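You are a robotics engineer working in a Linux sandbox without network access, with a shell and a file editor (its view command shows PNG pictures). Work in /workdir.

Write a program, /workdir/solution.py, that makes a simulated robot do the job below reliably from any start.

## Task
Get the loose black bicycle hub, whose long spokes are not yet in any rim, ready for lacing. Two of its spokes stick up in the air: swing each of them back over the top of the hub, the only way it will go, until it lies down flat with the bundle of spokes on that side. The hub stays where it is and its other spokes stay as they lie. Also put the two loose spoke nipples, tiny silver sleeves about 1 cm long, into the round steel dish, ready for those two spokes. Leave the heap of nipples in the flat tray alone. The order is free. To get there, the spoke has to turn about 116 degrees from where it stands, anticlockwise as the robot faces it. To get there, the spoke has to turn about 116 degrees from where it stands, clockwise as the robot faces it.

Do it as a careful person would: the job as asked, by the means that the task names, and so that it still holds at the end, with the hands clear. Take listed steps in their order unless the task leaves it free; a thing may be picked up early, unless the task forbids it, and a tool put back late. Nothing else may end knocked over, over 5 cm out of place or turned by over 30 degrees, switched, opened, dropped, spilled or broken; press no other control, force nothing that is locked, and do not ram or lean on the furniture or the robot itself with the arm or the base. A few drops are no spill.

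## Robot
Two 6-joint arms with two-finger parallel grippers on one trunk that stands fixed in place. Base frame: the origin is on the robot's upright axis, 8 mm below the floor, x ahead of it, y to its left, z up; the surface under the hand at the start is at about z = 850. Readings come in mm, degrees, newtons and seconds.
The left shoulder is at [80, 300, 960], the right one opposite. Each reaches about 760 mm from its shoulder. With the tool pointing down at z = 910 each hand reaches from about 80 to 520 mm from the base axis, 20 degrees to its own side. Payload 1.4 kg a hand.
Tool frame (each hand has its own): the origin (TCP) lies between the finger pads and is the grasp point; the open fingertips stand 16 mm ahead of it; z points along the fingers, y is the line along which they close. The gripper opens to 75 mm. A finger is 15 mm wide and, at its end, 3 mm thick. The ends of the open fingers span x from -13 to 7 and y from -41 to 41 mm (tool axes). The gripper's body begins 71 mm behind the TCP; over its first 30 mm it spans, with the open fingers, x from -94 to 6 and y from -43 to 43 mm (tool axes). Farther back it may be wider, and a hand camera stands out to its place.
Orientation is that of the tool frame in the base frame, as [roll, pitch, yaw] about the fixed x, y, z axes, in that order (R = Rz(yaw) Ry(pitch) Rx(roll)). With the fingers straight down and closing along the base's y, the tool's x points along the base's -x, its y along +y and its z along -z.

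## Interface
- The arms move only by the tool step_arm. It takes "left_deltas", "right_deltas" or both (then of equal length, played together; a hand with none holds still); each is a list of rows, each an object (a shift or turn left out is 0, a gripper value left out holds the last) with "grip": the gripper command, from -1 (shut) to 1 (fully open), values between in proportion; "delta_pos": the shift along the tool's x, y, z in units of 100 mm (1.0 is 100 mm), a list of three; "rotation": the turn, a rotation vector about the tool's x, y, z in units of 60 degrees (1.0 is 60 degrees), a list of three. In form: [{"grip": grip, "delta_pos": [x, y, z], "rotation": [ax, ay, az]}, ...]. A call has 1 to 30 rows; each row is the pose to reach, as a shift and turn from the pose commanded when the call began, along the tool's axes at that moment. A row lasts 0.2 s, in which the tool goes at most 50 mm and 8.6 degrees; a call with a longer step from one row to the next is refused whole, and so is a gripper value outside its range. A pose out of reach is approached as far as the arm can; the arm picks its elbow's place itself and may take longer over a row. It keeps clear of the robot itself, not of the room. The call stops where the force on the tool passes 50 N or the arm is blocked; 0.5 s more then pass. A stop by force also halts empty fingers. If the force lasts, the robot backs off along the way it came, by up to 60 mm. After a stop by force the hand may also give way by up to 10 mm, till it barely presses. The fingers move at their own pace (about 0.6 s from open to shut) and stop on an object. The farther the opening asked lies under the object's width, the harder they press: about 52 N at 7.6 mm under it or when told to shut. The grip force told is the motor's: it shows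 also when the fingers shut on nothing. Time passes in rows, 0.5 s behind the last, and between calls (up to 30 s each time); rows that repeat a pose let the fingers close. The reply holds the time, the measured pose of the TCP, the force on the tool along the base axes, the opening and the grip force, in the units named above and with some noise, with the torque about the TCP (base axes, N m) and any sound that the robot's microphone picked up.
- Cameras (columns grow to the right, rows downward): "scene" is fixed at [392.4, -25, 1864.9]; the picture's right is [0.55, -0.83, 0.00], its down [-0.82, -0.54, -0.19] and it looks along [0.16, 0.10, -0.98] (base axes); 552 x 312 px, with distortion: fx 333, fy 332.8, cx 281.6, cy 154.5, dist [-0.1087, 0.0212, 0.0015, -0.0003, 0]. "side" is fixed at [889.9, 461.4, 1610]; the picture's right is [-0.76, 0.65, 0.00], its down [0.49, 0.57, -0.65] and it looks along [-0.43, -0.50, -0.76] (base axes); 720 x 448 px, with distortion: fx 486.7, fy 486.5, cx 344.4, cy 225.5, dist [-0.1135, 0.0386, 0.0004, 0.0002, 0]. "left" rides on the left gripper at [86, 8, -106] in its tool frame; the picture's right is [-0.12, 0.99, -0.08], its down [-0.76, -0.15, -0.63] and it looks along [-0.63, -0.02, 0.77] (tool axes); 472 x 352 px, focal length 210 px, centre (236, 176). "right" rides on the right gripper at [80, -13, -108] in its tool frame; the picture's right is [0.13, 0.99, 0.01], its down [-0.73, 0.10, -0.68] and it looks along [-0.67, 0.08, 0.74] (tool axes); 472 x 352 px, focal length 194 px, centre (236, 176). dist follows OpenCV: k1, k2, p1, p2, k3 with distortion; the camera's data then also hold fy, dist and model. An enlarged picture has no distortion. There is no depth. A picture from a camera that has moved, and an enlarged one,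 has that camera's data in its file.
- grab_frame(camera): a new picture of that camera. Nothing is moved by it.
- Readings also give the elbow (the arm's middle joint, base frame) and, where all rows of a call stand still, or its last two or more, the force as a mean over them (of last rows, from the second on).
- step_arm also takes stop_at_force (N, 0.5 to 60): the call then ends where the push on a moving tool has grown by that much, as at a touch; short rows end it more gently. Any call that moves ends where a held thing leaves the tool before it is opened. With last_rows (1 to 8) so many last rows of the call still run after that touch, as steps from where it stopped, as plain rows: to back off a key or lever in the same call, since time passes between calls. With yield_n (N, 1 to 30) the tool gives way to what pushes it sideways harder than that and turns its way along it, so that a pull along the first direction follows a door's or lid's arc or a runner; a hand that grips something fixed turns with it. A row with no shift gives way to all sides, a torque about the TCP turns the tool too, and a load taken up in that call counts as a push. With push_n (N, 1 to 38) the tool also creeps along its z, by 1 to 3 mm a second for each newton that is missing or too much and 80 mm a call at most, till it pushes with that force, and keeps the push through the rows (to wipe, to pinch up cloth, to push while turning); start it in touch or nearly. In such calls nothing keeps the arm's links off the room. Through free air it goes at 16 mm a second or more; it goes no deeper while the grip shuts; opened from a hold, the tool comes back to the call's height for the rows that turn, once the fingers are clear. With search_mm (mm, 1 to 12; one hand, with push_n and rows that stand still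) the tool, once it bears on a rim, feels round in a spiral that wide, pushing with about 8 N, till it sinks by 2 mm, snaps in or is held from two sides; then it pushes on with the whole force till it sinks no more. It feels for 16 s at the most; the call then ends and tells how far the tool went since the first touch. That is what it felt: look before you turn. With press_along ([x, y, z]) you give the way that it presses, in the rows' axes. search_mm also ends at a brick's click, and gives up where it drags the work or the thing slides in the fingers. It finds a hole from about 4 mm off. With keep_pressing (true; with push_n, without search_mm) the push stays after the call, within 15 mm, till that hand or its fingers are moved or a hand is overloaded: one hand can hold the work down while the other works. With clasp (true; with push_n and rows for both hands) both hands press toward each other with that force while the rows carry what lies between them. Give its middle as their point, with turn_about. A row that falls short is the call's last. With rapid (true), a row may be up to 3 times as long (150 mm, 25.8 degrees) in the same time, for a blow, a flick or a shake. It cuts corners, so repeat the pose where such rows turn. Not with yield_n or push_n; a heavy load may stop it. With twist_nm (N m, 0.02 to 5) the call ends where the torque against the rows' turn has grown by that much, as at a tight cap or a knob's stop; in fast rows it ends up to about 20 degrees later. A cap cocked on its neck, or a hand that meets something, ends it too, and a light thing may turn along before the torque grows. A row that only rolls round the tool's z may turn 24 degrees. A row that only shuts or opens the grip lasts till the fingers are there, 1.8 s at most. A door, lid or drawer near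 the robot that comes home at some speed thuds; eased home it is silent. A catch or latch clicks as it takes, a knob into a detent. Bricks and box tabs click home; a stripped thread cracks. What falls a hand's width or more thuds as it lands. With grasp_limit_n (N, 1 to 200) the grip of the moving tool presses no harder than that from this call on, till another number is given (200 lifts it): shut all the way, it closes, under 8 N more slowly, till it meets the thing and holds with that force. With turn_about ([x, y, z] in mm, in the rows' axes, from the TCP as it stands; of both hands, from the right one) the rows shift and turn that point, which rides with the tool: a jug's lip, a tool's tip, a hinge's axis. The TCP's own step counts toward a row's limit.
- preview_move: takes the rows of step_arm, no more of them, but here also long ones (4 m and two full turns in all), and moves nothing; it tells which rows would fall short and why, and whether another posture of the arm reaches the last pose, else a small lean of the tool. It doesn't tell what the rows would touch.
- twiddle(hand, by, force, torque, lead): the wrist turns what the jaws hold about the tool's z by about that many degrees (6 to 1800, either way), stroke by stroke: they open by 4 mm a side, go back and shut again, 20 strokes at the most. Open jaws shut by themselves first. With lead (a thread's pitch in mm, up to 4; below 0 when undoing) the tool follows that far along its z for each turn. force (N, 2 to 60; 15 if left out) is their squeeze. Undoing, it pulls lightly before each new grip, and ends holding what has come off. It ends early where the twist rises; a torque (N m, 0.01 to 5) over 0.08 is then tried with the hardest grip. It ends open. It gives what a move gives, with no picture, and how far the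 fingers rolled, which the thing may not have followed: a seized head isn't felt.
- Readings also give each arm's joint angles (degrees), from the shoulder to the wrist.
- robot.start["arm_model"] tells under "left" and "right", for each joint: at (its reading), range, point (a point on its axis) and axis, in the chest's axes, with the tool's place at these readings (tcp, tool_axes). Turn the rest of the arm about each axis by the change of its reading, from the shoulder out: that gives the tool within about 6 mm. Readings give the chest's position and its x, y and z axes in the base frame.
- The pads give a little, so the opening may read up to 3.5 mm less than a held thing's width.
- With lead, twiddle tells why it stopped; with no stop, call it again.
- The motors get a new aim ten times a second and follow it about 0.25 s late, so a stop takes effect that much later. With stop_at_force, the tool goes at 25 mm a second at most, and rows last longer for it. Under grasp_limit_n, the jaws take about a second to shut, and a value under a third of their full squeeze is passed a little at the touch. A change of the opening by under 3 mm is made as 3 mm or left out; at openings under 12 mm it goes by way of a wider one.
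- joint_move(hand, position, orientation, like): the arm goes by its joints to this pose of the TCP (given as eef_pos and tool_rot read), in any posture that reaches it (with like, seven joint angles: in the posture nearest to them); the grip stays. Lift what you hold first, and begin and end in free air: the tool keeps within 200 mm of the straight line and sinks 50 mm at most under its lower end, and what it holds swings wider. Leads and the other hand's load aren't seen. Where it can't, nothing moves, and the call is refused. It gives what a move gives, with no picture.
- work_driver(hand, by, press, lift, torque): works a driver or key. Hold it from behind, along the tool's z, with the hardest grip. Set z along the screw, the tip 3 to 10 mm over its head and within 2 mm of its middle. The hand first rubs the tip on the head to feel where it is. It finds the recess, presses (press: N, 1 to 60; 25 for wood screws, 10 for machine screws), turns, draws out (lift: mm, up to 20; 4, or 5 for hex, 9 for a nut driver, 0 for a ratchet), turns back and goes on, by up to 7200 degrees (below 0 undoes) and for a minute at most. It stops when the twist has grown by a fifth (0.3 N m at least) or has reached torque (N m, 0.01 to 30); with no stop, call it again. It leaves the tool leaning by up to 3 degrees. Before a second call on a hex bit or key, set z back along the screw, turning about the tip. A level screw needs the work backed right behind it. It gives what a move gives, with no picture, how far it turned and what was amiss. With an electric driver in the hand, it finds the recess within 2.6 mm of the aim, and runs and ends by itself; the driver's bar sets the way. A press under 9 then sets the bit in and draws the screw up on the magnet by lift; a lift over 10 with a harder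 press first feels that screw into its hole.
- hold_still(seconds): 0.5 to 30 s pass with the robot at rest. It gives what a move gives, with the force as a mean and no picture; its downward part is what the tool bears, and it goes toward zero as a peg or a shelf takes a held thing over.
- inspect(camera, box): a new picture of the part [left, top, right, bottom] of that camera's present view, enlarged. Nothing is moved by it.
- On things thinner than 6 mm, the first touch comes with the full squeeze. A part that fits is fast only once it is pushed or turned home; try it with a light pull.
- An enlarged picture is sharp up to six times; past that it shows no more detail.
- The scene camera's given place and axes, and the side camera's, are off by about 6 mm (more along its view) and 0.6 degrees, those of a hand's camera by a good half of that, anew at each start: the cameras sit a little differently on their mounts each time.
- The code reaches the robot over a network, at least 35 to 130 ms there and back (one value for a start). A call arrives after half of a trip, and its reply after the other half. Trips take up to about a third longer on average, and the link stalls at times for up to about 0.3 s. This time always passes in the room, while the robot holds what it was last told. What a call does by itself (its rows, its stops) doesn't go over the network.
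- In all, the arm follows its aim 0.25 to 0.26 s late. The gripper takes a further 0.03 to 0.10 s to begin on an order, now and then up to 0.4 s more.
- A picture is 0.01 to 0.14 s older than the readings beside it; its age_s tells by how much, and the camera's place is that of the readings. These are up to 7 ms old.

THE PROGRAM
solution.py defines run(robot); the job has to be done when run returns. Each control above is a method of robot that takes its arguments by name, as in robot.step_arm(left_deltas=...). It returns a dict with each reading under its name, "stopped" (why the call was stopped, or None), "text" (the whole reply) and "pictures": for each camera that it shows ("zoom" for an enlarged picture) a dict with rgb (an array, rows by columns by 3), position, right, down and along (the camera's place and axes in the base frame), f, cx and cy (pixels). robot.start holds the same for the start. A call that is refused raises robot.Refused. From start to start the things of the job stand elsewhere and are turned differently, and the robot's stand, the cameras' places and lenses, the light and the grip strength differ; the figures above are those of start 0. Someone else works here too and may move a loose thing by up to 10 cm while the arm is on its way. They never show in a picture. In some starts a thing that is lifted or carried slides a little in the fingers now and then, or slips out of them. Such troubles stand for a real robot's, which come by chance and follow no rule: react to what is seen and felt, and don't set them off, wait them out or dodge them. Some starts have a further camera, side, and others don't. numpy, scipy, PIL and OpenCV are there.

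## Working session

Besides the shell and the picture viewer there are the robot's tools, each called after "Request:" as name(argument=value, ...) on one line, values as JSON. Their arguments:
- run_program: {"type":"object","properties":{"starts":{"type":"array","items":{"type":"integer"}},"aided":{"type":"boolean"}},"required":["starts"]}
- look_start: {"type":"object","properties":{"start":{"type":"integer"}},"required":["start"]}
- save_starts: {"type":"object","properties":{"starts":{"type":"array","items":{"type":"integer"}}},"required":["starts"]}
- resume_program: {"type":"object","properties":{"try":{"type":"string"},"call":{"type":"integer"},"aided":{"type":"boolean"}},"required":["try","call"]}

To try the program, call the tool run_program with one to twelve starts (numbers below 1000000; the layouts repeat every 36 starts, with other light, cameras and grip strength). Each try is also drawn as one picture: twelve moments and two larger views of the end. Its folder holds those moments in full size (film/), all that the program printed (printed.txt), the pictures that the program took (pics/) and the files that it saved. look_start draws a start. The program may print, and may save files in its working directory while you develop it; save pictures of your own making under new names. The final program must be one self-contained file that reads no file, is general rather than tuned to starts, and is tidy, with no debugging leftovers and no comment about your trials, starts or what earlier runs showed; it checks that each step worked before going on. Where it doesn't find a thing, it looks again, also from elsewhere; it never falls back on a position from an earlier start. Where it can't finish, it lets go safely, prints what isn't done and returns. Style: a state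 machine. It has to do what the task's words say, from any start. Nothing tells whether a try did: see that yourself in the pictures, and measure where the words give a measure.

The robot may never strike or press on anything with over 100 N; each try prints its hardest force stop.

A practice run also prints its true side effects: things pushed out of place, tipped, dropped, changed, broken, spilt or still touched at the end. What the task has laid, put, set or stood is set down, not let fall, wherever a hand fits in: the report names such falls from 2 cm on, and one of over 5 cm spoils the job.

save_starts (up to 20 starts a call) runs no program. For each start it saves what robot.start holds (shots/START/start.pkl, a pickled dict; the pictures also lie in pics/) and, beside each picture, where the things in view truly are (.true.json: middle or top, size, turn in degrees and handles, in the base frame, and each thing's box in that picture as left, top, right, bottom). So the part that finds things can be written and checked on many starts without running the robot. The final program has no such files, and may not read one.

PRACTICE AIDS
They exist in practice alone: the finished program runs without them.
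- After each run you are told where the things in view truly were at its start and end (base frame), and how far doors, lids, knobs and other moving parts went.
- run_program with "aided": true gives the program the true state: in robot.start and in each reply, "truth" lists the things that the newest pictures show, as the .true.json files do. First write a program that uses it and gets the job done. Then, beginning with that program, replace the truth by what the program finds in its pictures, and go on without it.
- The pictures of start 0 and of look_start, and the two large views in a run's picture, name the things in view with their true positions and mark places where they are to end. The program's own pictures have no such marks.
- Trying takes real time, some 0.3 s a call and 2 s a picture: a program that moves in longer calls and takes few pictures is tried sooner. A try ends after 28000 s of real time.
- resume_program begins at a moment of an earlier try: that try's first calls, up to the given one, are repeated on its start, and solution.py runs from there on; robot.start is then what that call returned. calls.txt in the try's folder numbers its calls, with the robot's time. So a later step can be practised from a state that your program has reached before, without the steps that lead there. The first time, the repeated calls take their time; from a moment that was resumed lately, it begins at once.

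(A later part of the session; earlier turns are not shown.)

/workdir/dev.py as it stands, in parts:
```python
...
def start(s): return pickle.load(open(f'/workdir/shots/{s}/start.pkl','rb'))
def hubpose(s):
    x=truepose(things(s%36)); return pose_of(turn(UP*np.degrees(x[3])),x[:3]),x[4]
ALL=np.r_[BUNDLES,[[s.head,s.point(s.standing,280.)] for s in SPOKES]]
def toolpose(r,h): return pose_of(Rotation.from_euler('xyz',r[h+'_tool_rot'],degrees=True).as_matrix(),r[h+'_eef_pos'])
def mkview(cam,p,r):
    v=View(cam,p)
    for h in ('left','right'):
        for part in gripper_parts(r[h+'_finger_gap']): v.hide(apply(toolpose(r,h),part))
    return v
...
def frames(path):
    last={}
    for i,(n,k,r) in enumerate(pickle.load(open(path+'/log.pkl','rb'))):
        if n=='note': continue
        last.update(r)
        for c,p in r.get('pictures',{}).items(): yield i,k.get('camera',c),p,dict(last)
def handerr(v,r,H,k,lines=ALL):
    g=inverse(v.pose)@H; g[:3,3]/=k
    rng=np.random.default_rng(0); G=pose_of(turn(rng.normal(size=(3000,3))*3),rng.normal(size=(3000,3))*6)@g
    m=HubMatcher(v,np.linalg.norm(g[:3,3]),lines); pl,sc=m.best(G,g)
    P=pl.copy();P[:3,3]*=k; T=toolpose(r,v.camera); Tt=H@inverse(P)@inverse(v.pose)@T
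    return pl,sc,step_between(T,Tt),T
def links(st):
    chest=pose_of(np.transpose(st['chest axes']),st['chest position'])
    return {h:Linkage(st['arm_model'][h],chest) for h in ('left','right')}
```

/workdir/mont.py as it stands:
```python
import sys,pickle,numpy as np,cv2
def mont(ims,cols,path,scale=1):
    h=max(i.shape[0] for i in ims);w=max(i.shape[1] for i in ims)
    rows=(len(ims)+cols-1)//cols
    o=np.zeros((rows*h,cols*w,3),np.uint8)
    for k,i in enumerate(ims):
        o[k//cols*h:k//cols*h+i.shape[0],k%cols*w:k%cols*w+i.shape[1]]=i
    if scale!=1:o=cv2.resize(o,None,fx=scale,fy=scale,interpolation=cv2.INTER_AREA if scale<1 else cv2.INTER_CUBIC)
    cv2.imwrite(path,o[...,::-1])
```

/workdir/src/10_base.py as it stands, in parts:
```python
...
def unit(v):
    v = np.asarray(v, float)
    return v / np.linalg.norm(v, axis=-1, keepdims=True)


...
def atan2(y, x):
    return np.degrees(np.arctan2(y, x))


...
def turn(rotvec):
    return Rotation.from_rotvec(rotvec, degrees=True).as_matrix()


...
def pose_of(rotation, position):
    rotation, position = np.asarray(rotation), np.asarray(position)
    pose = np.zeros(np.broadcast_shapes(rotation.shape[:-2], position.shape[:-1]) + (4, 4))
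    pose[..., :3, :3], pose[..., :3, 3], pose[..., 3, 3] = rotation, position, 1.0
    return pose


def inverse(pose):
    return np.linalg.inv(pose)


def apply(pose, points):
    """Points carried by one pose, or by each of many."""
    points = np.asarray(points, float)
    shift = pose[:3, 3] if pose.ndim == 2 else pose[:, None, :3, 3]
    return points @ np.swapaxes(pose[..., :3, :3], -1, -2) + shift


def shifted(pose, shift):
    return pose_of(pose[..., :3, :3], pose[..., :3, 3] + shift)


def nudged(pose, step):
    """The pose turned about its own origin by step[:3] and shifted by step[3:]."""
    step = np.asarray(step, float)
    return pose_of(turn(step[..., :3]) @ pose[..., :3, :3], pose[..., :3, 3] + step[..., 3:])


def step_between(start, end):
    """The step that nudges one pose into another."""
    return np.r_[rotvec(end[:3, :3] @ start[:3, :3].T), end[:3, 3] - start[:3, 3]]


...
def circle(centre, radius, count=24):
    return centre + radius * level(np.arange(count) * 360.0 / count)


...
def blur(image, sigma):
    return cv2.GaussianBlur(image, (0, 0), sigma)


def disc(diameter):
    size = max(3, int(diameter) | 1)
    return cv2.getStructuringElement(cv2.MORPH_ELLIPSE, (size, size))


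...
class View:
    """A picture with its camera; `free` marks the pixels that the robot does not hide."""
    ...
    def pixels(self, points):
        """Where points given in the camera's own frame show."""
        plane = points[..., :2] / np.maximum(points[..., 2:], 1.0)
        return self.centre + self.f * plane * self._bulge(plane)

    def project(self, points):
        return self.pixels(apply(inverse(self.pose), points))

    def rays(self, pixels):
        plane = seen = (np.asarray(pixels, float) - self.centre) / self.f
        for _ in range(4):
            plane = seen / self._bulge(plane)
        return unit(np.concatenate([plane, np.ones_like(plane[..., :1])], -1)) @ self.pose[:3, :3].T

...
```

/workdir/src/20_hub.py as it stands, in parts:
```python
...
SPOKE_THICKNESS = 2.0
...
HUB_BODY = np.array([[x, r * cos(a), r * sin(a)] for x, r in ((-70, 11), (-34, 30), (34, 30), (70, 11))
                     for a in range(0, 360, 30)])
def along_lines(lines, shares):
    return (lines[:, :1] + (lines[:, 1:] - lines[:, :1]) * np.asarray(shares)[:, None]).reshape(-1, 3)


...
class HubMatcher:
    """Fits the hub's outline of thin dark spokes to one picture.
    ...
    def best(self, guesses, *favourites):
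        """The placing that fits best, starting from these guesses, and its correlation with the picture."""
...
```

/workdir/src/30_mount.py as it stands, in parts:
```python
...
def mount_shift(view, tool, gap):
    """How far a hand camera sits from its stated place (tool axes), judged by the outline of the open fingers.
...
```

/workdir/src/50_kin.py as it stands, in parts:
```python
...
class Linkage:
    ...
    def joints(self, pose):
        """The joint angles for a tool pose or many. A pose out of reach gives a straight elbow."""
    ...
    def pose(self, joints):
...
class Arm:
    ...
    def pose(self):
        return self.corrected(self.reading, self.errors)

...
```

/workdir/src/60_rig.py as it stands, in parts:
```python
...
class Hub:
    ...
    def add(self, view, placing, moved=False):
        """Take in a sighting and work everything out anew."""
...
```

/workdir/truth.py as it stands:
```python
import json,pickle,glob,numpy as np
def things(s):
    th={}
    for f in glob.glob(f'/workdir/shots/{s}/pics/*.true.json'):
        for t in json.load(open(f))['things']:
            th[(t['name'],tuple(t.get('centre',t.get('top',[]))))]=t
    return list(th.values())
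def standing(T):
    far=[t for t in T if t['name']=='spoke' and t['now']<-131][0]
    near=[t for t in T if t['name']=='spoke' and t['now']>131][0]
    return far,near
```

```bash
cd /workdir && cat > t9.py <<'E'
from dev import *
import pickle
res=[]
for run,s in (('runs/005_start0',0),('runs/005_start1',1)):
    H,k=hubpose(s); mounts={}
    for i,c,p,r in frames(run):
        if c not in('left','right'): continue
        v=mkview(c,p,r); T=toolpose(r,c)
        if i==0: mounts[c]=mount_shift(View(c,p),T,r[c+'_finger_gap'])[0]; print(c,mounts[c]); continue
        v.pose=shifted(v.pose,T[:3,:3]@mounts[c]); g=inverse(v.pose)@H
        pl,sc,e,T=handerr(v,r,H,k)
        d=np.linalg.norm(g[:3,3])
        if sc>.55: print(s,c,i,'%.2f d=%.0f dd=%5.1f'%(sc,d,np.linalg.norm(pl[:3,3])*k-d),e,'tool',T[:3,:3].T@e[:3],T[:3,:3].T@e[3:],T[:3,2].round(1),v.project(H[:3,3]).round())
E
python t9.py
```

```text
right [ 2.2 -1.4 -3.2]
left [-1.6  0.8  5. ]
0 left 7 0.64 d=370 dd=  7.7 [-3.2  1.8 -1.4 -7.3  8.2 -1.2] tool [ 1.5 -2.3 -2.9] [ 6.6 -2.7 -8.5] [ 0.9 -0.3 -0.4] [202. 102.]
0 left 16 0.56 d=413 dd=  8.6 [-3.1  3.  -0.4 -4.1  7.2  6.8] tool [-1.1  2.1 -3.6] [-3.8 -3.1 -9.5] [ 0.8 -0.5 -0.4] [238. 126.]
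0 left 19 0.65 d=452 dd=  3.1 [-3.5  1.6  1.2 -2.8  4.2 -0.6] tool [ 2.4 -0.1 -3.2] [ 4.8  0.7 -1.2] [ 0.7  0.1 -0.7] [198. 133.]
0 left 22 0.61 d=440 dd= -3.8 [-3.3  1.   0.6 -0.4  5.2 -6.1] tool [ 1.8 -1.1 -2.9] [ 5.1 -4.8  4. ] [ 0.8  0.2 -0.5] [188. 110.]
0 left 25 0.58 d=397 dd=  8.4 [-3.1  2.   0.6 -8.9  4.1 -0.4] tool [ 2.7  0.3 -2.6] [ 7.6 -1.4 -6.1] [ 0.7 -0.  -0.7] [247. 102.]
0 left 28 0.57 d=414 dd= 11.0 [-2.6  2.1  2.6 -7.9 -4.2  5. ] tool [-1.8  2.2 -3.1] [ 3.  -0.4 -9.8] [ 0.7  0.2 -0.7] [205. 115.]
0 left 31 0.60 d=337 dd=  4.5 [-3.1  2.2  0.7 -6.   2.3 -2. ] tool [ 2.1 -0.3 -3.2] [ 4.6 -3.3 -3.7] [ 0.7 -0.2 -0.6] [230.  85.]
0 left 34 0.65 d=490 dd= 17.7 [-3.2  4.1  0.8  0.3  7.6 22.4] tool [ 1.8  2.1 -4.5] [-10.5  -8.7 -19.3] [ 0.4 -0.6 -0.7] [239.  94.]
0 left 37 0.60 d=306 dd= 12.1 [-3.3  2.8 -0.4 -9.9  6.2  2.7] tool [ 2.3  2.1 -3.1] [  3.5   3.5 -11. ] [ 0.8 -0.3 -0.6] [277.  91.]
0 left 40 0.61 d=335 dd= 10.3 [-3.2  3.4  0.2 -6.6  3.7  6.5] tool [ 1.7  2.4 -3.6] [-0.9  0.3 -9.9] [ 0.7 -0.3 -0.6] [207. 112.]
0 left 43 0.63 d=472 dd=  7.9 [-3.6  2.1  0.8 -5.4  6.8  2.4] tool [ 2.3 -0.8 -3.4] [ 5.8  1.4 -6.7] [ 0.7 -0.2 -0.7] [233. 116.]
0 left 52 0.67 d=323 dd=  4.8 [-3.7  2.2 -0.6 -0.5  4.8  2. ] tool [ 2.2  2.7 -2.6] [-2.4  4.1 -2.2] [ 0.7 -0.1 -0.7] [159.  98.]
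0 left 55 0.69 d=364 dd=  4.4 [-3.5  2.   0.3 -5.9  3.  -0.8] tool [ 2.1 -0.6 -3.4] [ 4.1 -1.9 -4.9] [ 0.8 -0.3 -0.6] [175.  99.]
0 left 61 0.56 d=384 dd=  5.0 [-3.2  1.9 -0.5 -6.3  5.3 -1.7] tool [ 2.2 -1.5 -2.7] [ 5.9 -3.1 -5. ] [ 0.9 -0.1 -0.5] [227.  91.]
0 left 64 0.59 d=383 dd=  7.8 [-2.8  2.   1.8 -5.7 -0.1  1.8] tool [ 1.2  2.  -3.1] [ 2.2 -0.4 -5.5] [ 0.8  0.1 -0.6] [219.  74.]
0 left 67 0.76 d=327 dd=  4.0 [-3.   1.5  1.1 -5.4  4.9 -3.9] tool [ 1.5 -1.5 -2.8] [ 5.5 -6.1 -0.6] [ 0.6 -0.1 -0.8] [269. 133.]
0 left 70 0.65 d=338 dd= -4.8 [-3.1  1.   0.3  0.1  4.3 -8. ] tool [ 1.3 -1.2 -2.7] [ 4.3 -6.6  4.5] [ 0.9  0.1 -0.5] [208.  91.]
0 right 163 0.63 d=306 dd=  7.7 [ 1.2 -1.3  1.7 -3.6  1.4  4.8] tool [-1.7  1.6 -0.8] [ 2.   0.5 -5.8] [ 0.6  0.1 -0.8] [283.  82.]
0 right 166 0.59 d=440 dd= 18.9 [  1.6  -0.4   2.9 -10.8 -13.3  15.5] tool [-3.1 -0.1 -1.3] [ -0.7  -3.8 -22.8] [ 0.6  0.4 -0.7] [222. 118.]
0 right 175 0.65 d=489 dd= 13.6 [ 0.7 -1.8  1.9 -6.2 -9.8  7.1] tool [-1.2  1.9 -1.5] [ -1.1   2.7 -13.3] [ 0.6  0.7 -0.4] [210.  66.]
0 right 181 0.63 d=396 dd= 11.7 [ 0.9 -1.9  1.9 -5.8 -4.9  6.9] tool [-1.6  1.5 -1.8] [  0.5  -0.7 -10.2] [ 0.5  0.5 -0.7] [280.  86.]
0 right 184 0.64 d=443 dd= 14.4 [ 0.9 -0.2  0.9 -8.1  5.5 11.5] tool [-0.8  1.1  0.1] [  5.6   6.8 -12.3] [ 0.8  0.2 -0.6] [196. 114.]
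0 right 190 0.59 d=357 dd= 11.5 [ 1.8  0.5  1.6 -7.3 -2.2 10. ] tool [-2.4 -0.1  0.1] [ -0.5  -5.3 -11.4] [ 0.7 -0.2 -0.7] [281. 137.]
0 right 220 0.59 d=402 dd= 15.2 [  0.5  -0.9   0.4 -11.6   0.7  10.7] tool [-0.8  0.8  0.2] [  6.2   6.6 -12.9] [ 1.   0.2 -0.2] [196. 103.]
right [ 2.6 -2.4  2.4]
left [-3.4  1.8 10. ]
1 left 7 0.73 d=362 dd= 13.4 [ -1.6  -2.   -1.  -11.2   2.1  16.6] tool [-1.9 -1.9 -0.5] [ -5.   10.6 -16.3] [ 0.9 -0.3 -0.3] [205. 106.]
1 left 10 0.79 d=290 dd= 16.9 [-1.  -1.3 -1.1 -7.9 -3.5 15.3] tool [1.4 1.4 0.3] [  6.3  -6.9 -14.8] [ 0.7 -0.2 -0.6] [255. 100.]
1 left 13 0.70 d=363 dd=  8.3 [-0.7 -1.2 -0.9 -4.2 -2.8 16.3] tool [ 1.2 -1.   0.4] [ -7.7  -6.5 -13.8] [ 0.7 -0.2 -0.7] [180. 106.]
1 left 16 0.74 d=434 dd= 15.6 [ -1.4  -0.4  -0.1  -5.2 -12.4  14.4] tool [ 1.2  0.6 -0.6] [  6.8 -11.6 -14.4] [ 0.5 -0.1 -0.9] [232. 135.]
1 left 19 0.73 d=445 dd=  5.6 [-1.8 -1.  -0.5 -5.6 -7.7  9.8] tool [ 0.3 -1.9 -1. ] [ -7.3  -1.7 -11.4] [ 0.7  0.1 -0.7] [201. 130.]
1 left 22 0.72 d=430 dd=  7.6 [-2.7 -0.4 -0.9 -7.7 -2.3  6.7] tool [ 0.2 -2.2 -1.8] [ -0.5   1.6 -10.4] [ 0.8  0.2 -0.5] [188. 108.]
1 left 25 0.67 d=389 dd=  8.8 [-1.7 -1.1 -0.3 -9.5 -9.6  8. ] tool [ 0.3 -1.8 -1. ] [ -5.9  -7.5 -12.4] [ 0.7  0.  -0.7] [249.  98.]
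1 left 28 0.61 d=406 dd= 23.3 [ -1.1  -0.3   1.9 -14.  -22.1  10.6] tool [-0.5 -0.3 -2.1] [ 13.5 -12.1 -21.7] [ 0.7  0.2 -0.7] [206. 115.]
1 left 31 0.72 d=330 dd=  4.3 [-1.4 -1.6 -0.6 -5.4 -6.6 10.5] tool [-0.5 -2.1 -0.3] [-9.8 -2.1 -9.2] [ 0.7 -0.2 -0.6] [229.  82.]
1 left 34 0.75 d=482 dd=  9.5 [-0.1 -1.8 -1.3  0.4  6.3 14.5] tool [ 0.9 -0.5  2. ] [ -7.3  -4.7 -13.3] [ 0.4 -0.6 -0.6] [241.  91.]
1 left 37 0.65 d=300 dd= 12.0 [ -1.5  -1.   -0.5 -10.2  -4.3  14.1] tool [ 1.2 -1.2 -0.7] [ -6.   -8.2 -14.7] [ 0.8 -0.3 -0.5] [282.  85.]
1 left 43 0.69 d=427 dd= 16.6 [ -1.2  -0.2   0.6  -7.1 -16.5  11.4] tool [ 0.6  0.  -1.2] [  4.6 -15.7 -13.7] [ 0.6  0.  -0.8] [267. 105.]
1 left 46 0.59 d=353 dd=  8.5 [ -1.6  -0.2   1.9  -6.9 -13.4   5.1] tool [-0.6  0.8 -2.2] [ -8.   -7.9 -11.3] [ 0.9  0.2 -0.4] [201.  85.]
1 left 49 0.59 d=367 dd= 13.9 [ -1.8  -0.    0.9 -10.4 -12.3   6.3] tool [ 0.3  0.7 -1.9] [ -1.6  -6.7 -15.8] [ 0.8  0.4 -0.5] [194.  92.]
1 left 52 0.70 d=318 dd=  8.5 [-0.9 -1.4 -1.4 -4.5 -0.6 13.9] tool [ 2.  -0.8  0.4] [ -6.5  -4.1 -12.5] [ 0.7 -0.1 -0.7] [153.  94.]
1 left 55 0.67 d=380 dd= 10.0 [ -1.5  -0.1   1.1  -8.6 -12.1   2.5] tool [ 0.4  0.4 -1.8] [ -7.2  -5.1 -12.2] [ 0.8  0.3 -0.5] [200.  69.]
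1 left 58 0.61 d=382 dd=  8.2 [ -1.5  -0.3   1.6  -7.  -12.4  -1.1] tool [ 0.2  0.8 -2.1] [-7.  -7.8 -9.6] [ 0.8  0.4 -0.5] [216.  73.]
1 left 61 0.76 d=362 dd=  7.0 [-0.7 -2.  -0.5 -5.1 -1.8 14.6] tool [-0.9 -2.   0.3] [ -9.9   2.6 -11.8] [ 0.8 -0.3 -0.6] [170.  98.]
1 left 64 0.71 d=376 dd=  8.2 [-1.9 -0.6 -0.9 -2.5 -3.3 13.1] tool [ 2.1 -0.6 -0.3] [ -5.4  -3.6 -12.1] [ 0.6 -0.  -0.8] [218. 110.]
1 left 67 0.75 d=414 dd= 11.5 [-0.6 -1.3 -0.4 -3.2 -7.7 16.2] tool [ 1.3 -0.6  0.5] [  4.1 -11.8 -13.2] [ 0.4 -0.3 -0.9] [204. 131.]
1 left 70 0.66 d=379 dd=  9.6 [-2.  -1.1 -0.7 -9.3 -3.2 10.9] tool [-0.7 -1.8 -1.3] [ -5.5   3.5 -13.2] [ 0.9 -0.1 -0.5] [228.  86.]
1 right 166 0.61 d=367 dd= 13.0 [ 2.  -0.3  3.9 -8.4 -3.6 16.1] tool [-3.5 -0.8 -2.6] [ -0.2   0.8 -18.4] [ 0.4  0.2 -0.9] [211. 139.]
1 right 172 0.71 d=332 dd= -0.0 [ 1.9 -0.7  3.4 -2.4  2.8  3.3] tool [-1.5 -2.9 -2.2] [-2.1  2.4 -3.8] [ 0.4  0.1 -0.9] [230. 113.]
1 right 175 0.65 d=397 dd= -2.8 [ 0.9  0.2  2.9 -2.7  7.  -1.3] tool [-1.3 -2.1 -1.7] [-4.5  6.  -1. ] [ 0.6 -0.1 -0.8] [252.  79.]
1 right 178 0.58 d=469 dd=  6.4 [ 0.9 -3.3  4.  -1.9  0.3  6.5] tool [-3.7 -0.4 -3.8] [-0.1  2.6 -6.2] [ 0.5  0.3 -0.8] [294.  75.]
1 right 181 0.56 d=353 dd=  2.3 [ 1.1  1.5  3.  -4.1  3.   4.3] tool [-2.6 -1.8 -1.7] [-2.   1.4 -6.2] [ 0.7 -0.1 -0.7] [216. 107.]
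1 right 187 0.62 d=264 dd= 11.9 [ 0.6 -2.1  4.2 -6.1  1.4  6.3] tool [-2.4  2.4 -3.3] [ 2.7 -0.4 -8.5] [ 0.6  0.1 -0.8] [294.  91.]
1 right 193 0.68 d=371 dd=  7.7 [ 1.7  0.6  3.5 -4.6  0.8  8.7] tool [-3.1 -1.4 -1.9] [-1.1 -0.5 -9.8] [ 0.6 -0.1 -0.8] [266. 111.]
1 right 196 0.56 d=373 dd= 11.2 [ 1.1  0.9  3.5 -7.6  0.8 10.4] tool [-3.2  0.2 -2.1] [ -0.6   0.2 -12.9] [ 0.6 -0.  -0.8] [255. 116.]
1 right 199 0.61 d=315 dd= 12.9 [ 0.4  1.4  2.  -9.9  5.7  3.4] tool [-1.2  1.6 -1.5] [  5.6   0.6 -10.5] [ 0.7 -0.3 -0.7] [269.  91.]
1 right 202 0.58 d=378 dd= 14.2 [-0.7  1.6  0.6 -9.5 13.1  0.2] tool [ 0.7  1.3 -1.2] [ 10.4   7.3 -10.1] [ 0.8 -0.2 -0.6] [228.  98.]
1 right 205 0.55 d=449 dd= 16.2 [ -0.9  -5.1   3.  -10.5  -7.1  10.7] tool [-2.3  1.9 -5.2] [  4.5   3.9 -15.5] [ 0.6  0.7 -0.4] [222.  71.]
1 right 208 0.66 d=410 dd=  5.8 [ 2.4 -2.6  4.4 -1.7 -6.   6.1] tool [-2.5 -3.7 -3.3] [ 1.2 -4.4 -7.5] [ 0.4  0.2 -0.9] [256. 135.]
1 right 211 0.62 d=419 dd=  7.6 [ 1.   0.1  2.9 -4.8  5.9 10.6] tool [-2.5 -0.2 -1.9] [ -3.4   7.2 -10.3] [ 0.5  0.2 -0.8] [187.  91.]
1 right 214 0.55 d=321 dd= 12.3 [  0.6   0.9   2.9 -10.5   3.8   7.2] tool [-2.4  0.9 -1.8] [  2.9   2.2 -12.8] [ 0.7 -0.1 -0.7] [270. 145.]
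1 right 217 0.70 d=330 dd= 10.5 [ 2.1 -1.3  4.4 -8.3 -3.1 12.8] tool [-3.1 -2.2 -3.3] [  0.8   2.1 -15.4] [ 0.4  0.3 -0.9] [209. 118.]
1 right 220 0.63 d=420 dd=  7.3 [ 2.4 -0.   3.7 -2.9  0.2 12.1] tool [-3.2 -1.5 -2.5] [ -2.3   0.7 -12.2] [ 0.4  0.1 -0.9] [224. 126.]
```

```bash
cd /workdir && cat > t10.py <<'E'
from dev import *
from scipy.sparse import lil_matrix
sift=cv2.SIFT_create(contrastThreshold=0.015)
for run,s,hand in (('runs/005_start0',0,'left'),('runs/005_start0',0,'right'),('runs/005_start1',1,'left'),('runs/005_start1',1,'right')):
    V=[];H,k=hubpose(s)
    for i,c,p,r in frames(run):
        if c!=hand: continue
        v=mkview(c,p,r); v.T=toolpose(r,c)
        if i==0: mount=mount_shift(View(c,p),v.T,r[c+'_finger_gap'])[0]
        g=cv2.resize(np.uint8(v.rgb.mean(-1)),None,fx=2,fy=2,interpolation=cv2.INTER_CUBIC)
        kp,de=sift.detectAndCompute(g,cv2.resize(cv2.erode(v.free,disc(41)),None,fx=2,fy=2))
        v.kp=(np.array([q.pt for q in kp])-.25+.5)/2-.5; v.de=de; V.append(v)
    par={}
    def find(a):
        while par.setdefault(a,a)!=a: a=par[a]
        return a
    bf=cv2.BFMatcher(); K=np.array([[V[0].f,0,V[0].centre[0]],[0,V[0].f,V[0].centre[1]],[0,0,1]])
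    for a in range(len(V)):
        for b in range(a):
            m=[x for x,y in bf.knnMatch(V[a].de,V[b].de,k=2) if x.distance<.72*y.distance]
            if len(m)<20: continue
            pa=V[a].kp[[x.queryIdx for x in m]];pb=V[b].kp[[x.trainIdx for x in m]]
            E,ok=cv2.findEssentialMat(pa,pb,K,cv2.RANSAC,.999,2.0)
            if ok is None or ok.sum()<15: continue
            for x,o in zip(m,ok.ravel()):
                if o: par[find((a,x.queryIdx))]=find((b,x.trainIdx))
    tr={}
    for a in list(par): tr.setdefault(find(a),[]).append(a)
    tr=[t for t in tr.values() if len(t)>=4 and len({a for a,_ in t})==len(t)]
    X=[];obs=[]
    for t in tr:
        o=np.array([V[a].origin for a,_ in t]);d=np.array([V[a].rays(V[a].kp[j]) for a,j in t])
        A=np.eye(3)-d[:,:,None]*d[:,None]; x=np.linalg.solve(A.sum(0),(A@o[...,None]).sum(0))[:,0]
        e=max(np.linalg.norm(V[a].project(x)-V[a].kp[j]) for a,j in t)
        if e<30: obs+=[(a,len(X),*V[a].kp[j]) for a,j in t]; X.append(x)
    X=np.array(X);obs=np.array(obs);ci=obs[:,0].astype(int);pi=obs[:,1].astype(int);P0=np.array([v.pose for v in V]);n=len(V)
    def res(c,X):
        P=nudged(P0,c[4:].reshape(-1,6)); q=np.einsum('nji,nj->ni',P[ci,:3,:3],X[pi]-P[ci,:3,3]); q=q[:,:2]/q[:,2:]
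        return V[0].centre+c[2:4]+V[0].f*(1+c[0]/100)*q*(1+c[1]/100*(q**2).sum(1,keepdims=True))-obs[:,2:]
    c=np.zeros(4+6*n); w0=np.r_[.1,.1,.1,.1,np.tile([.3,.3,.3,.1,.1,.1],n)]**2
    for it in range(40):
        r=res(c,X); w=1/(1+(r**2).sum(1)/max(.4,10*.7**it)**2)/.3**2
        Jc=np.zeros((len(r),2,len(c)))
        for j in range(4): e=np.zeros(len(c));e[j]=1e-4;Jc[:,:,j]=(res(c+e,X)-r)/1e-4
        for j in range(6): e=np.zeros(len(c));e[4+j::6]=1e-4;Jc[np.arange(len(r)),:,4+6*ci+j]=(res(c+e,X)-r)/1e-4
        Jx=np.stack([(res(c,X+1e-3*e)-r)/1e-3 for e in np.eye(3)],-1)
        Hx=np.zeros((len(X),3,3));np.add.at(Hx,pi,np.einsum('n,nai,naj->nij',w,Jx,Jx));Hx+=1e-5*np.eye(3)
        W=np.zeros((len(X),len(c),3));np.add.at(W,pi,np.einsum('n,nai,naj->nij',w,Jc,Jx))
        gx=np.zeros((len(X),3));np.add.at(gx,pi,np.einsum('n,nai,na->ni',w,Jx,r))
        J2=(Jc*np.sqrt(w)[:,None,None]).reshape(-1,len(c)); Hi=np.linalg.inv(Hx); WH=W@Hi
        S=J2.T@J2+np.diag(w0)-np.einsum('pij,pkj->ik',WH,W,optimize=True); g=np.einsum('n,nai,na->i',w,Jc,r)+w0*c-np.einsum('pij,pj->i',WH,gx)
        dc=-np.linalg.solve(S,g); X=X-np.einsum('pij,pj->pi',Hi,gx+np.einsum('pij,i->pj',W,dc)); c=c+dc
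    print(s,hand,len(X),len(obs),'rms %.2f'%np.median(np.linalg.norm(res(c,X),axis=1)),'f%,k1%,cx,cy',c[:4],np.sqrt(np.diag(np.linalg.inv(S)))[:4],'f',V[0].f,'mount',mount,np.bincount(ci))
    pickle.dump((nudged(P0,c[4:].reshape(-1,6)),P0,np.array([v.T for v in V]),X,np.bincount(ci,minlength=n),mount),open(f'ba_{s}{hand}.pkl','wb'))
E
python t10.py
```

```text
0 left 238 1193 rms 0.28 f%,k1%,cx,cy [ 0.4  0.2  0.1 -0.2] [0.2 0.1 0.2 0.3] f 210.0 mount [-1.6  0.8  5. ] [  0  21  21  75  64  72  39 115  28  81  41  43  48  72  69  31  43  62  22  54  85  29  78]
0 right 208 1073 rms 0.29 f%,k1%,cx,cy [ 0.4  0.3 -0.1  1.1] [0.4 0.2 0.3 0.4] f 194.5 mount [ 2.2 -1.4 -3.2] [ 3 70 31 36 18 93 35 50 38 32 55 54 67 98 91 46 57 43 21 13 40 38 44]
1 left 222 1083 rms 0.33 f%,k1%,cx,cy [ 0.  -0.2  0.9 -0.1] [0.3 0.2 0.2 0.4] f 223.0 mount [-3.4  1.8 10. ] [24 16 42 67 31 64 37 78 34 72 52 47 30 35 58 33 37 69 60 55 62 34 46]
1 right 381 2003 rms 0.29 f%,k1%,cx,cy [-0.1 -0.1  0.2  0. ] [0.2 0.1 0.2 0.2] f 188.9 mount [ 2.6 -2.4  2.4] [ 10 163 177  85 176  73  73  61  81  73  16  74 108 117  45  39  48  68  78  73  87 111 167]
```

```bash
cd /workdir && cat > t11.py <<'E'
from dev import *
for s,hand in ((0,'left'),(0,'right'),(1,'left'),(1,'right')):
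    P,P0,T,X,cnt,mount=pickle.load(open(f'ba_{s}{hand}.pkl','rb')); ok=cnt>=30; P,P0,T=P[ok],P0[ok],T[ok]
    L=links(start(s))[hand]; q=L.joints(T); M=inverse(T[0])@P0[0]
    def res(x,raw=False):
        C=L.pose(q+x[:6])@nudged(M,x[6:12])
        c0=np.array([450,0,1000.]); Q=P.copy(); R=turn(x[12:15]); Q[:,:3,:3]=R@P[:,:3,:3]; Q[:,:3,3]=(P[:,:3,3]-c0)@R.T*(1+x[18]/100)+c0+x[15:18]
        e=np.array([step_between(a,b) for a,b in zip(C,Q)])
        if raw: return e,(X-c0)@R.T*(1+x[18]/100)+c0+x[15:18]
        return np.r_[(e/np.repeat([.25,1.2],3)).ravel(),x[:6]/[.3,3,3,3,3,3],x[6:9]/.5,x[9:12]/20]
    o=least_squares(res,np.zeros(19),loss='soft_l1'); e,Xw=res(o.x,True); sd=np.sqrt(np.diag(np.linalg.inv(o.jac.T@o.jac)))
    print(s,hand,'joints',o.x[:6],'mount',o.x[6:12],'+-',sd[9:12],'outline',mount,'res',e.std(0))
    bench=[t for t in things(s) if 'dish' in t['name']][0]['foot_top_z'][0]
    m=(abs(Xw[:,2]-bench)<15)&(Xw[:,0]<560)&(abs(Xw[:,1])<400); print('   bench',bench,np.sort(Xw[m,2])[:40])
E
python t11.py
```

```text
0 left joints [-0.   0.6  0.4 -0.1 -2.5 -3.2] mount [-0.2  0.2 -0.1 -2.2  0.1  5.4] +- [0.9 1.3 2.2] outline [-1.6  0.8  5. ] res [0.1 0.1 0.1 0.5 1.  0.7]
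   bench 850.0 [845.2 845.9 847.7]
0 right joints [ 0.  -0.   0.2 -1.8  0.9 -0.2] mount [-0.2  0.  -0.   2.4 -2.9 -4.5] +- [1.  1.3 2. ] outline [ 2.2 -1.4 -3.2] res [0.3 0.2 0.2 2.6 1.4 1.7]
   bench 850.0 [845.8 847.7]
1 left joints [-0.   0.  -0.4 -2.6 -0.4  0.1] mount [-0.3  0.3 -0.  -2.2  2.2  8.5] +- [1.1 1.3 2.6] outline [-3.4  1.8 10. ] res [0.2 0.1 0.2 1.1 1.5 1.5]
   bench 742.0 [737.5 739.8 740.  740.2 740.5 744.1]
1 right joints [-0.   0.8 -0.5 -2.4  2.6 -3.5] mount [-0.2 -0.3 -0.1  3.7 -3.5 -0.9] +- [0.8 1.3 1.8] outline [ 2.6 -2.4  2.4] res [0.1 0.1 0.1 0.8 0.9 0.7]
   bench 742.0 [736.2 736.6 737.2 737.2 737.3 737.6 737.7 737.8 737.9 738.6 738.8 738.9 739.8 739.9 740.3 740.9 741.1 741.2 742.1 742.3 742.6 743.7 744.9 747.9 751.9 753.4]
```

```bash
cd /workdir && cat > t12.py <<'E'
from dev import *
H,k=hubpose(1); ims=[]
for i,c,p,r in frames('runs/005_start1'):
    if i in (10,217):
        v=mkview(c,p,r); pl,sc,e,T=handerr(v,r,H,k)
        z=3.4; im=cv2.resize(np.uint8(v.rgb),None,fx=z,fy=z,interpolation=cv2.INTER_CUBIC)
        for u in v.pixels(apply(pl,along_lines(ALL,[.25,.5,.75,1]))): cv2.circle(im,tuple(np.int32((u+.5)*z)),1,(0,255,255),-1)
        ims.append(im[:800])
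mont(ims,1,'v/a.png')
E
python t12.py
```

```text
(no output)
```

View /workdir/v/a.png

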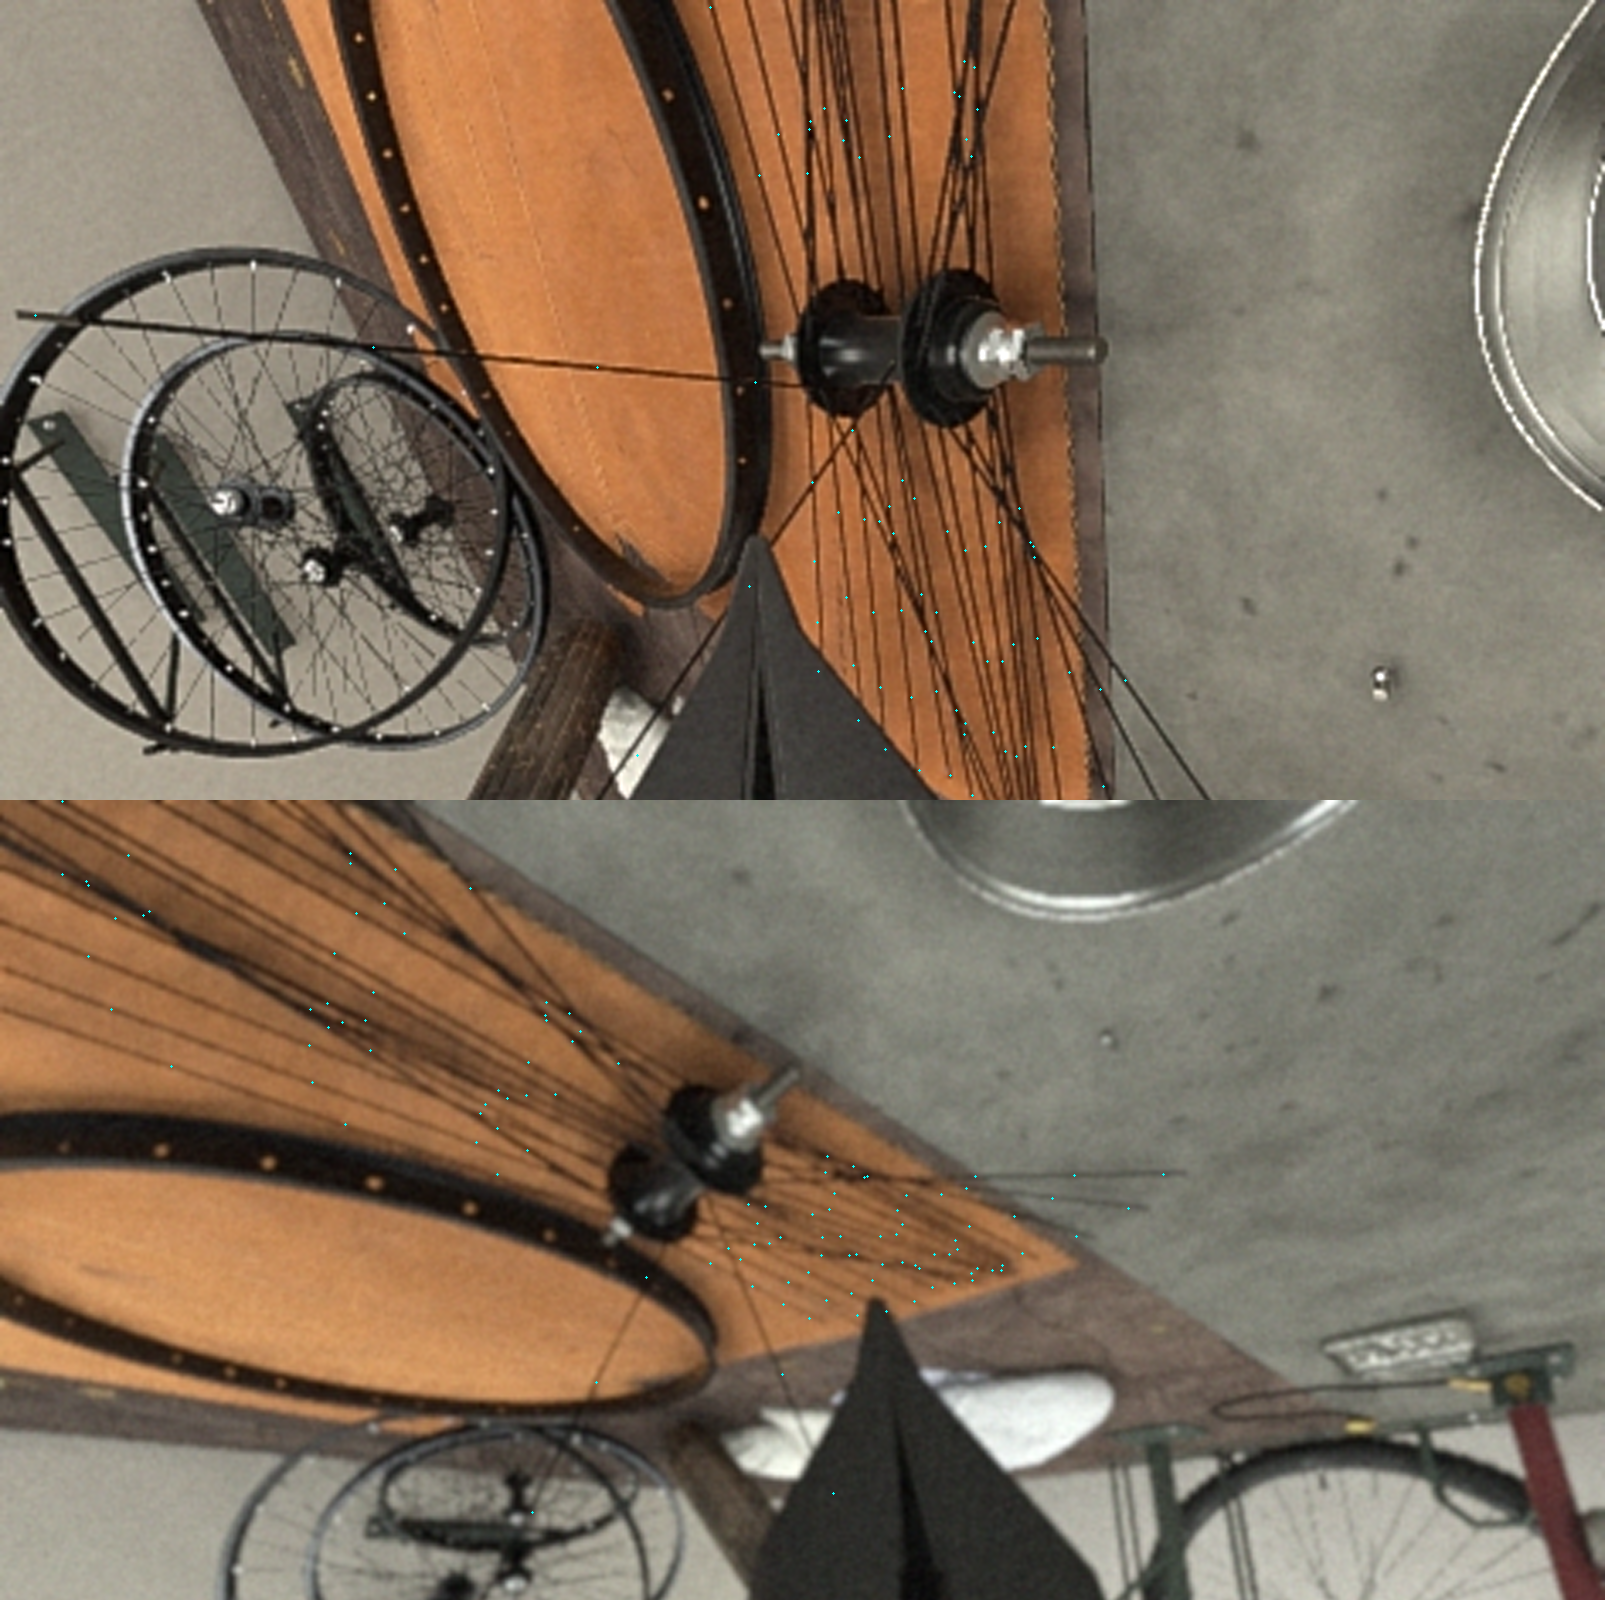

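```bash
cd /workdir && cat > t13.py <<'E'
from dev import *
from multiprocessing import Pool
cv2.setNumThreads(1)
ROW=np.r_[[0]*9,[1]*8,[2]*8,[3]*9,1,2]
def lines(x):
    L=ALL.copy()
    L[:,0,0]+=x[:4][ROW]; L[:,0,1:]*=1+x[4]/23.6
    L[:,1,0]+=x[5:41]; L[:34,1,2]+=x[41:75]; L[34:,1,1]+=x[75:77]
    L[:,1]=L[:,0]+unit(L[:,1]-L[:,0])*(280+x[77:113,None])
    return L
W0=1/np.r_[[3.]*5,[3.]*36,[1.5]*34,3,3,[1.]*36]**2
def load():
    out=[]
    for run,s in (('runs/005_start0',0),('runs/005_start1',1)):
        H,k=hubpose(s)
        for i,c,p,r in frames(run):
            if c in('left','right') and i:
                v=mkview(c,p,r); pl,sc,e,T=handerr(v,r,H,k)
                if sc>.62: out.append([v,pl,(s,c,i)])
    for s in range(0,36):
        st=start(s); H,k=hubpose(s); c='side'
        v=mkview(c,st['pictures'][c],st); g=inverse(v.pose)@H; g[:3,3]/=k
        m=HubMatcher(v,np.linalg.norm(g[:3,3]),ALL); rng=np.random.default_rng(0)
        pl,sc=m.best(pose_of(turn(rng.normal(size=(500,3))*.7),rng.normal(size=(500,3))*6)@g,g)
        if sc>.7 and m.zoom>.5: out.append([v,pl,(s,c,0)])
    return out
def normal(a):
    view,placing,x=a
    m=HubMatcher(view,np.linalg.norm(placing[:3,3]),ALL); spacing=1.0
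    sh=np.linspace(.1,1,int(np.clip(500*m.zoom,40,600))); width,height=view.size
    def cover(pose,L):
        own=apply(pose,along_lines(L,sh)).reshape(36,-1,3); at=view.pixels(own)
        ink=np.linalg.norm(np.gradient(at,axis=1),axis=-1)*SPOKE_THICKNESS*view.f
        inside=(own[...,2]>30)&((at>=0)&(at<[width-1,height-1])).all(-1)
        at,ink=at[inside],ink[inside]/own[...,2][inside]; cell=at.astype(int); (a,b),index=(at-cell).T,cell@[1,width]
        sums=np.bincount(np.r_[index,index+1,index+width,index+width+1],np.r_[ink*(1-a)*(1-b),ink*a*(1-b),ink*(1-a)*b,ink*a*b],width*height)
        return 1-np.exp(-blur(sums.reshape(height,width).astype(np.float32),.7))
    band=lambda im:blur(im,.8)-blur(im,3.)
    L=lines(x); region=cv2.dilate(np.uint8(cover(placing,L)>.02),disc(11))
    cv2.fillConvexPoly(region,cv2.convexHull(np.int32(view.pixels(apply(placing,HUB_BODY)))),0)
    region=region*cv2.erode(view.free,disc(15))>0
    seen=unit(band(blur(m.thin,.4))[region]); dr=lambda p,L:unit(band(cover(p,L))[region])
    now=dr(placing,L); h=.15/m.zoom
    J=np.array([(dr(nudged(placing,e*h*s),L)-now)/(h*s) for e,s in zip(np.eye(6),[.4]*3+[1]*3)]+[(dr(placing,lines(x+e*h))-now)/h for e in np.eye(len(x))])
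    c=now@seen; r=seen-now*c; w=len(r)/12/(r@r); J=J*c
    N=w*J@J.T; g=w*J@r; Ai=np.linalg.inv(N[:6,:6])
    return N[6:,6:]-N[6:,:6]@Ai@N[:6,6:],g[6:]-N[6:,:6]@Ai@g[:6],Ai@g[:6],Ai@N[:6,6:],c
if __name__=='__main__':
    D=load(); print(len(D),flush=True); x=np.zeros(113)
    with Pool(2) as pool:
        for it in range(14):
            R=pool.map(normal,[(v,pl,x) for v,pl,_ in D])
            S=sum(r[0] for r in R)+np.diag(W0); dx=np.linalg.solve(S,sum(r[1] for r in R)-W0*x); x+=1.3*dx
            for d,r in zip(D,R): d[1]=nudged(d[1],1.3*(r[2]-r[3]@dx))
            print(it,'%.4f'%np.mean([r[4] for r in R]),x[:5].round(2).tolist(),flush=True)
            pickle.dump((x,lines(x),[(d[1],d[2]) for d in D]),open('geom.pkl','wb'))
    sd=np.sqrt(np.diag(np.linalg.inv(S)))
    for a,b in((5,41),(41,77),(77,113)): print(x[a:b]);print('  sd',sd[a:b].mean())
E
OMP_NUM_THREADS=1 OPENBLAS_NUM_THREADS=1 timeout 570 python t13.py
```

```text
64
0 0.7206 [0.21, 0.49, 0.44, 0.27, 0.22]
1 0.7780 [0.27, 0.38, 0.41, 0.21, 0.17]
2 0.7863 [0.1, 0.22, 0.27, 0.05, 0.16]
3 0.7878 [0.01, 0.08, 0.19, -0.03, 0.14]
4 0.7884 [-0.2, -0.13, -0.0, -0.24, 0.12]
5 0.7884 [-0.29, -0.24, -0.08, -0.32, 0.12]
6 0.7882 [-0.46, -0.44, -0.28, -0.51, 0.11]
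7 0.7880 [-0.6, -0.58, -0.41, -0.66, 0.11]
8 0.7880 [-0.73, -0.71, -0.52, -0.77, 0.11]
9 0.7876 [-0.85, -0.82, -0.64, -0.88, 0.12]
10 0.7876 [-0.93, -0.92, -0.74, -0.99, 0.1]
11 0.7871 [-1.12, -1.11, -0.93, -1.19, 0.11]
12 0.7872 [-1.27, -1.26, -1.09, -1.34, 0.11]
13 0.7868 [-1.47, -1.46, -1.3, -1.55, 0.1]
[ 3.5  3.4 -6.5 -7.2 -6.8 -7.4 -5.8  2.9  3.6 -6.8 -5.   1.8  3.1  3.5  3.  -5.9 -6.3  3.3  2.3 -6.7 -5.7 -7.  -5.  -8.   3.8  4.9 -0.3 -0.5 -4.3 -5.  -4.8 -5.6  3.6  5.8 -0.8 -3.7]
  sd 0.06368746539768766
[-4.9 -4.9 -5.9 -5.9 -5.6 -3.9 -1.3 -0.6 -5.  -0.4  1.5 -2.2 -0.5  0.2  0.  -0.7 -1.2  0.3  0.4 -1.1 -1.2 -0.7 -1.  -1.2 -0.1  0.3  0.5  0.5  0.2 -0.2 -0.6 -1.  -0.3 -0.1 -0.1 -0.1]
  sd 0.07454104864338111
[ 1.2  1.6 -0.9  0.3 -0.1  3.2  0.4  1.2 -0.5 -0.6  2.1 -1.3  1.8  0.9  1.2  1.3  0.4 -0.3  0.1  2.   0.6  0.8  0.6  0.8  0.4  2.1  1.1  1.8  0.3 -0.2  0.7  0.9 -0.2  2.4 -1.   0.5]
  sd 0.19125203672991084
```

```bash
cd /workdir && python - <<'E'
s=open('t13.py').read()
s=s.replace("S=sum(r[0] for r in R)+np.diag(W0); dx=np.linalg.solve(S,sum(r[1] for r in R)-W0*x)","S=sum(r[0] for r in R)*.1+PR; dx=np.linalg.solve(S,.1*sum(r[1] for r in R)-PR@x)")
s=s.replace("def load():","""G=np.zeros((5,113)); sd_=ALL[:,1,1]>0
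for j,m in enumerate((sd_,~sd_)): G[j,5:30]=m[:25]; G[2+j,41+9:75]=m[9:34]
G[4,77:]=1; PR=np.diag(W0)+100*G.T@G
def load():""").replace("range(14)","range(8)")
s+="""
    for c in ('side','left','right'):
        dd=[]
        for v,pl,(s,cc,i) in D:
            H,k=hubpose(s)
            if cc==c: dd.append([np.linalg.norm(pl[:3,3])*k,np.linalg.norm(v.origin-H[:3,3])])
        dd=np.array(dd); print(c,len(dd),(dd[:,0]-dd[:,1]).mean(),(dd[:,0]-dd[:,1]).std(),dd[:,1].mean())
"""
open('t13.py','w').write(s)
E
OMP_NUM_THREADS=1 OPENBLAS_NUM_THREADS=1 timeout 570 python t13.py
```

```text
64
0 0.7206 [-0.02, 0.29, 0.2, 0.04, 0.23]
1 0.7782 [0.14, 0.28, 0.27, 0.08, 0.18]
2 0.7859 [0.08, 0.23, 0.17, -0.03, 0.16]
3 0.7878 [0.08, 0.19, 0.17, -0.03, 0.14]
4 0.7884 [0.08, 0.18, 0.14, -0.05, 0.13]
5 0.7886 [0.09, 0.17, 0.14, -0.07, 0.1]
6 0.7887 [0.09, 0.17, 0.11, -0.1, 0.09]
7 0.7885 [0.12, 0.18, 0.13, -0.09, 0.09]
[-0.1 -0.3  0.2 -0.3  0.1 -0.6  0.5  0.2  0.4 -0.3  1.  -1.2 -0.1  0.4  0.3  0.2  0.2  0.2 -0.5 -0.7  0.7 -0.5  1.4 -1.9  0.8  1.2 -3.9 -4.2  2.4  1.8  1.7  0.6  0.8  2.5 -0.6 -0.7]
  sd 0.13270835747809728
[-5.  -5.1 -4.7 -4.7 -4.6 -2.9 -0.5 -0.4 -4.9  0.5  2.1 -1.8 -0.5  0.1 -0.  -0.  -0.4  0.3  0.4 -0.5 -0.4 -0.2 -0.5 -0.4 -0.1  0.3  0.7  0.8  0.   0.1 -0.2 -0.2 -0.2 -0.  -0.2  0.5]
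  sd 0.18593902312206784
[ 0.5  0.8 -0.4 -0.1 -0.4  0.3 -0.1  0.2 -0.2 -0.4  0.6 -0.6 -0.3  0.2  0.6 -0.5  0.  -0.6  0.2  0.  -0.1 -0.   0.2 -0.4 -0.1  0.3  0.1  0.7 -0.1  0.2 -0.5  0.   0.3  0.4 -0.8 -0.1]
  sd 0.5075867263401633
side 26 -0.5634475565699273 4.157002906120184 796.1771236698702
left 27 0.21266655609712692 3.3449293868884156 389.49009698021473
right 11 8.845739416037619 7.084267912548103 377.36129373443055
```

```bash
cd /workdir && python - <<'E'
from dev import *
x,L,_=pickle.load(open('geom.pkl','rb'))
d=unit(L[:,1]-L[:,0]); sp=np.degrees(np.arcsin((L[:,1,0]-ALL[:,0,0])/280))
for a,b in ((0,9),(9,17),(17,25),(25,34),(34,36)): print(sp[a:b].round(1).tolist(), L[a:b,1,0].round(), L[a:b,1,2].round(1))
print(atan2(d[34:,1],d[34:,2]))
E
```

```text
[-19.1, -26.2, -20.2, -15.4, -11.0, -6.7, -1.1, -1.8, -10.0] [-125. -158. -130. -108.  -87.  -67.  -39.  -42.  -82.] [-32.9 -33.1 -32.4 -32.6 -32.5 -30.9 -28.5 -28.4 -32.8]
[0.3, 0.7, 1.4, 2.8, 4.0, 5.2, 5.1, 3.5] [-27. -25. -22. -15.  -9.  -4.  -4. -12.] [-27.4 -25.9 -29.8 -28.5 -27.9 -28.1 -28.  -28.4]
[-3.5, -5.0, -5.1, -3.9, -2.8, -1.7, -0.6, -0.4] [12.  4.  4. 10. 15. 20. 26. 27.] [-27.6 -27.6 -28.4 -28.4 -28.2 -28.5 -28.4 -28.1]
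[15.1, 19.4, 27.3, 19.7, 13.5, 7.2, 0.5, 2.2, 8.5] [107. 127. 162. 128.  99.  69.  36.  44.  75.] [-27.7 -27.6 -27.7 -27.8 -27.9 -28.1 -28.2 -28.2 -28. ]
[1.9, -2.2] [-19.  18.] [232.9 251.9]
[ 31.9 -21.6]
```

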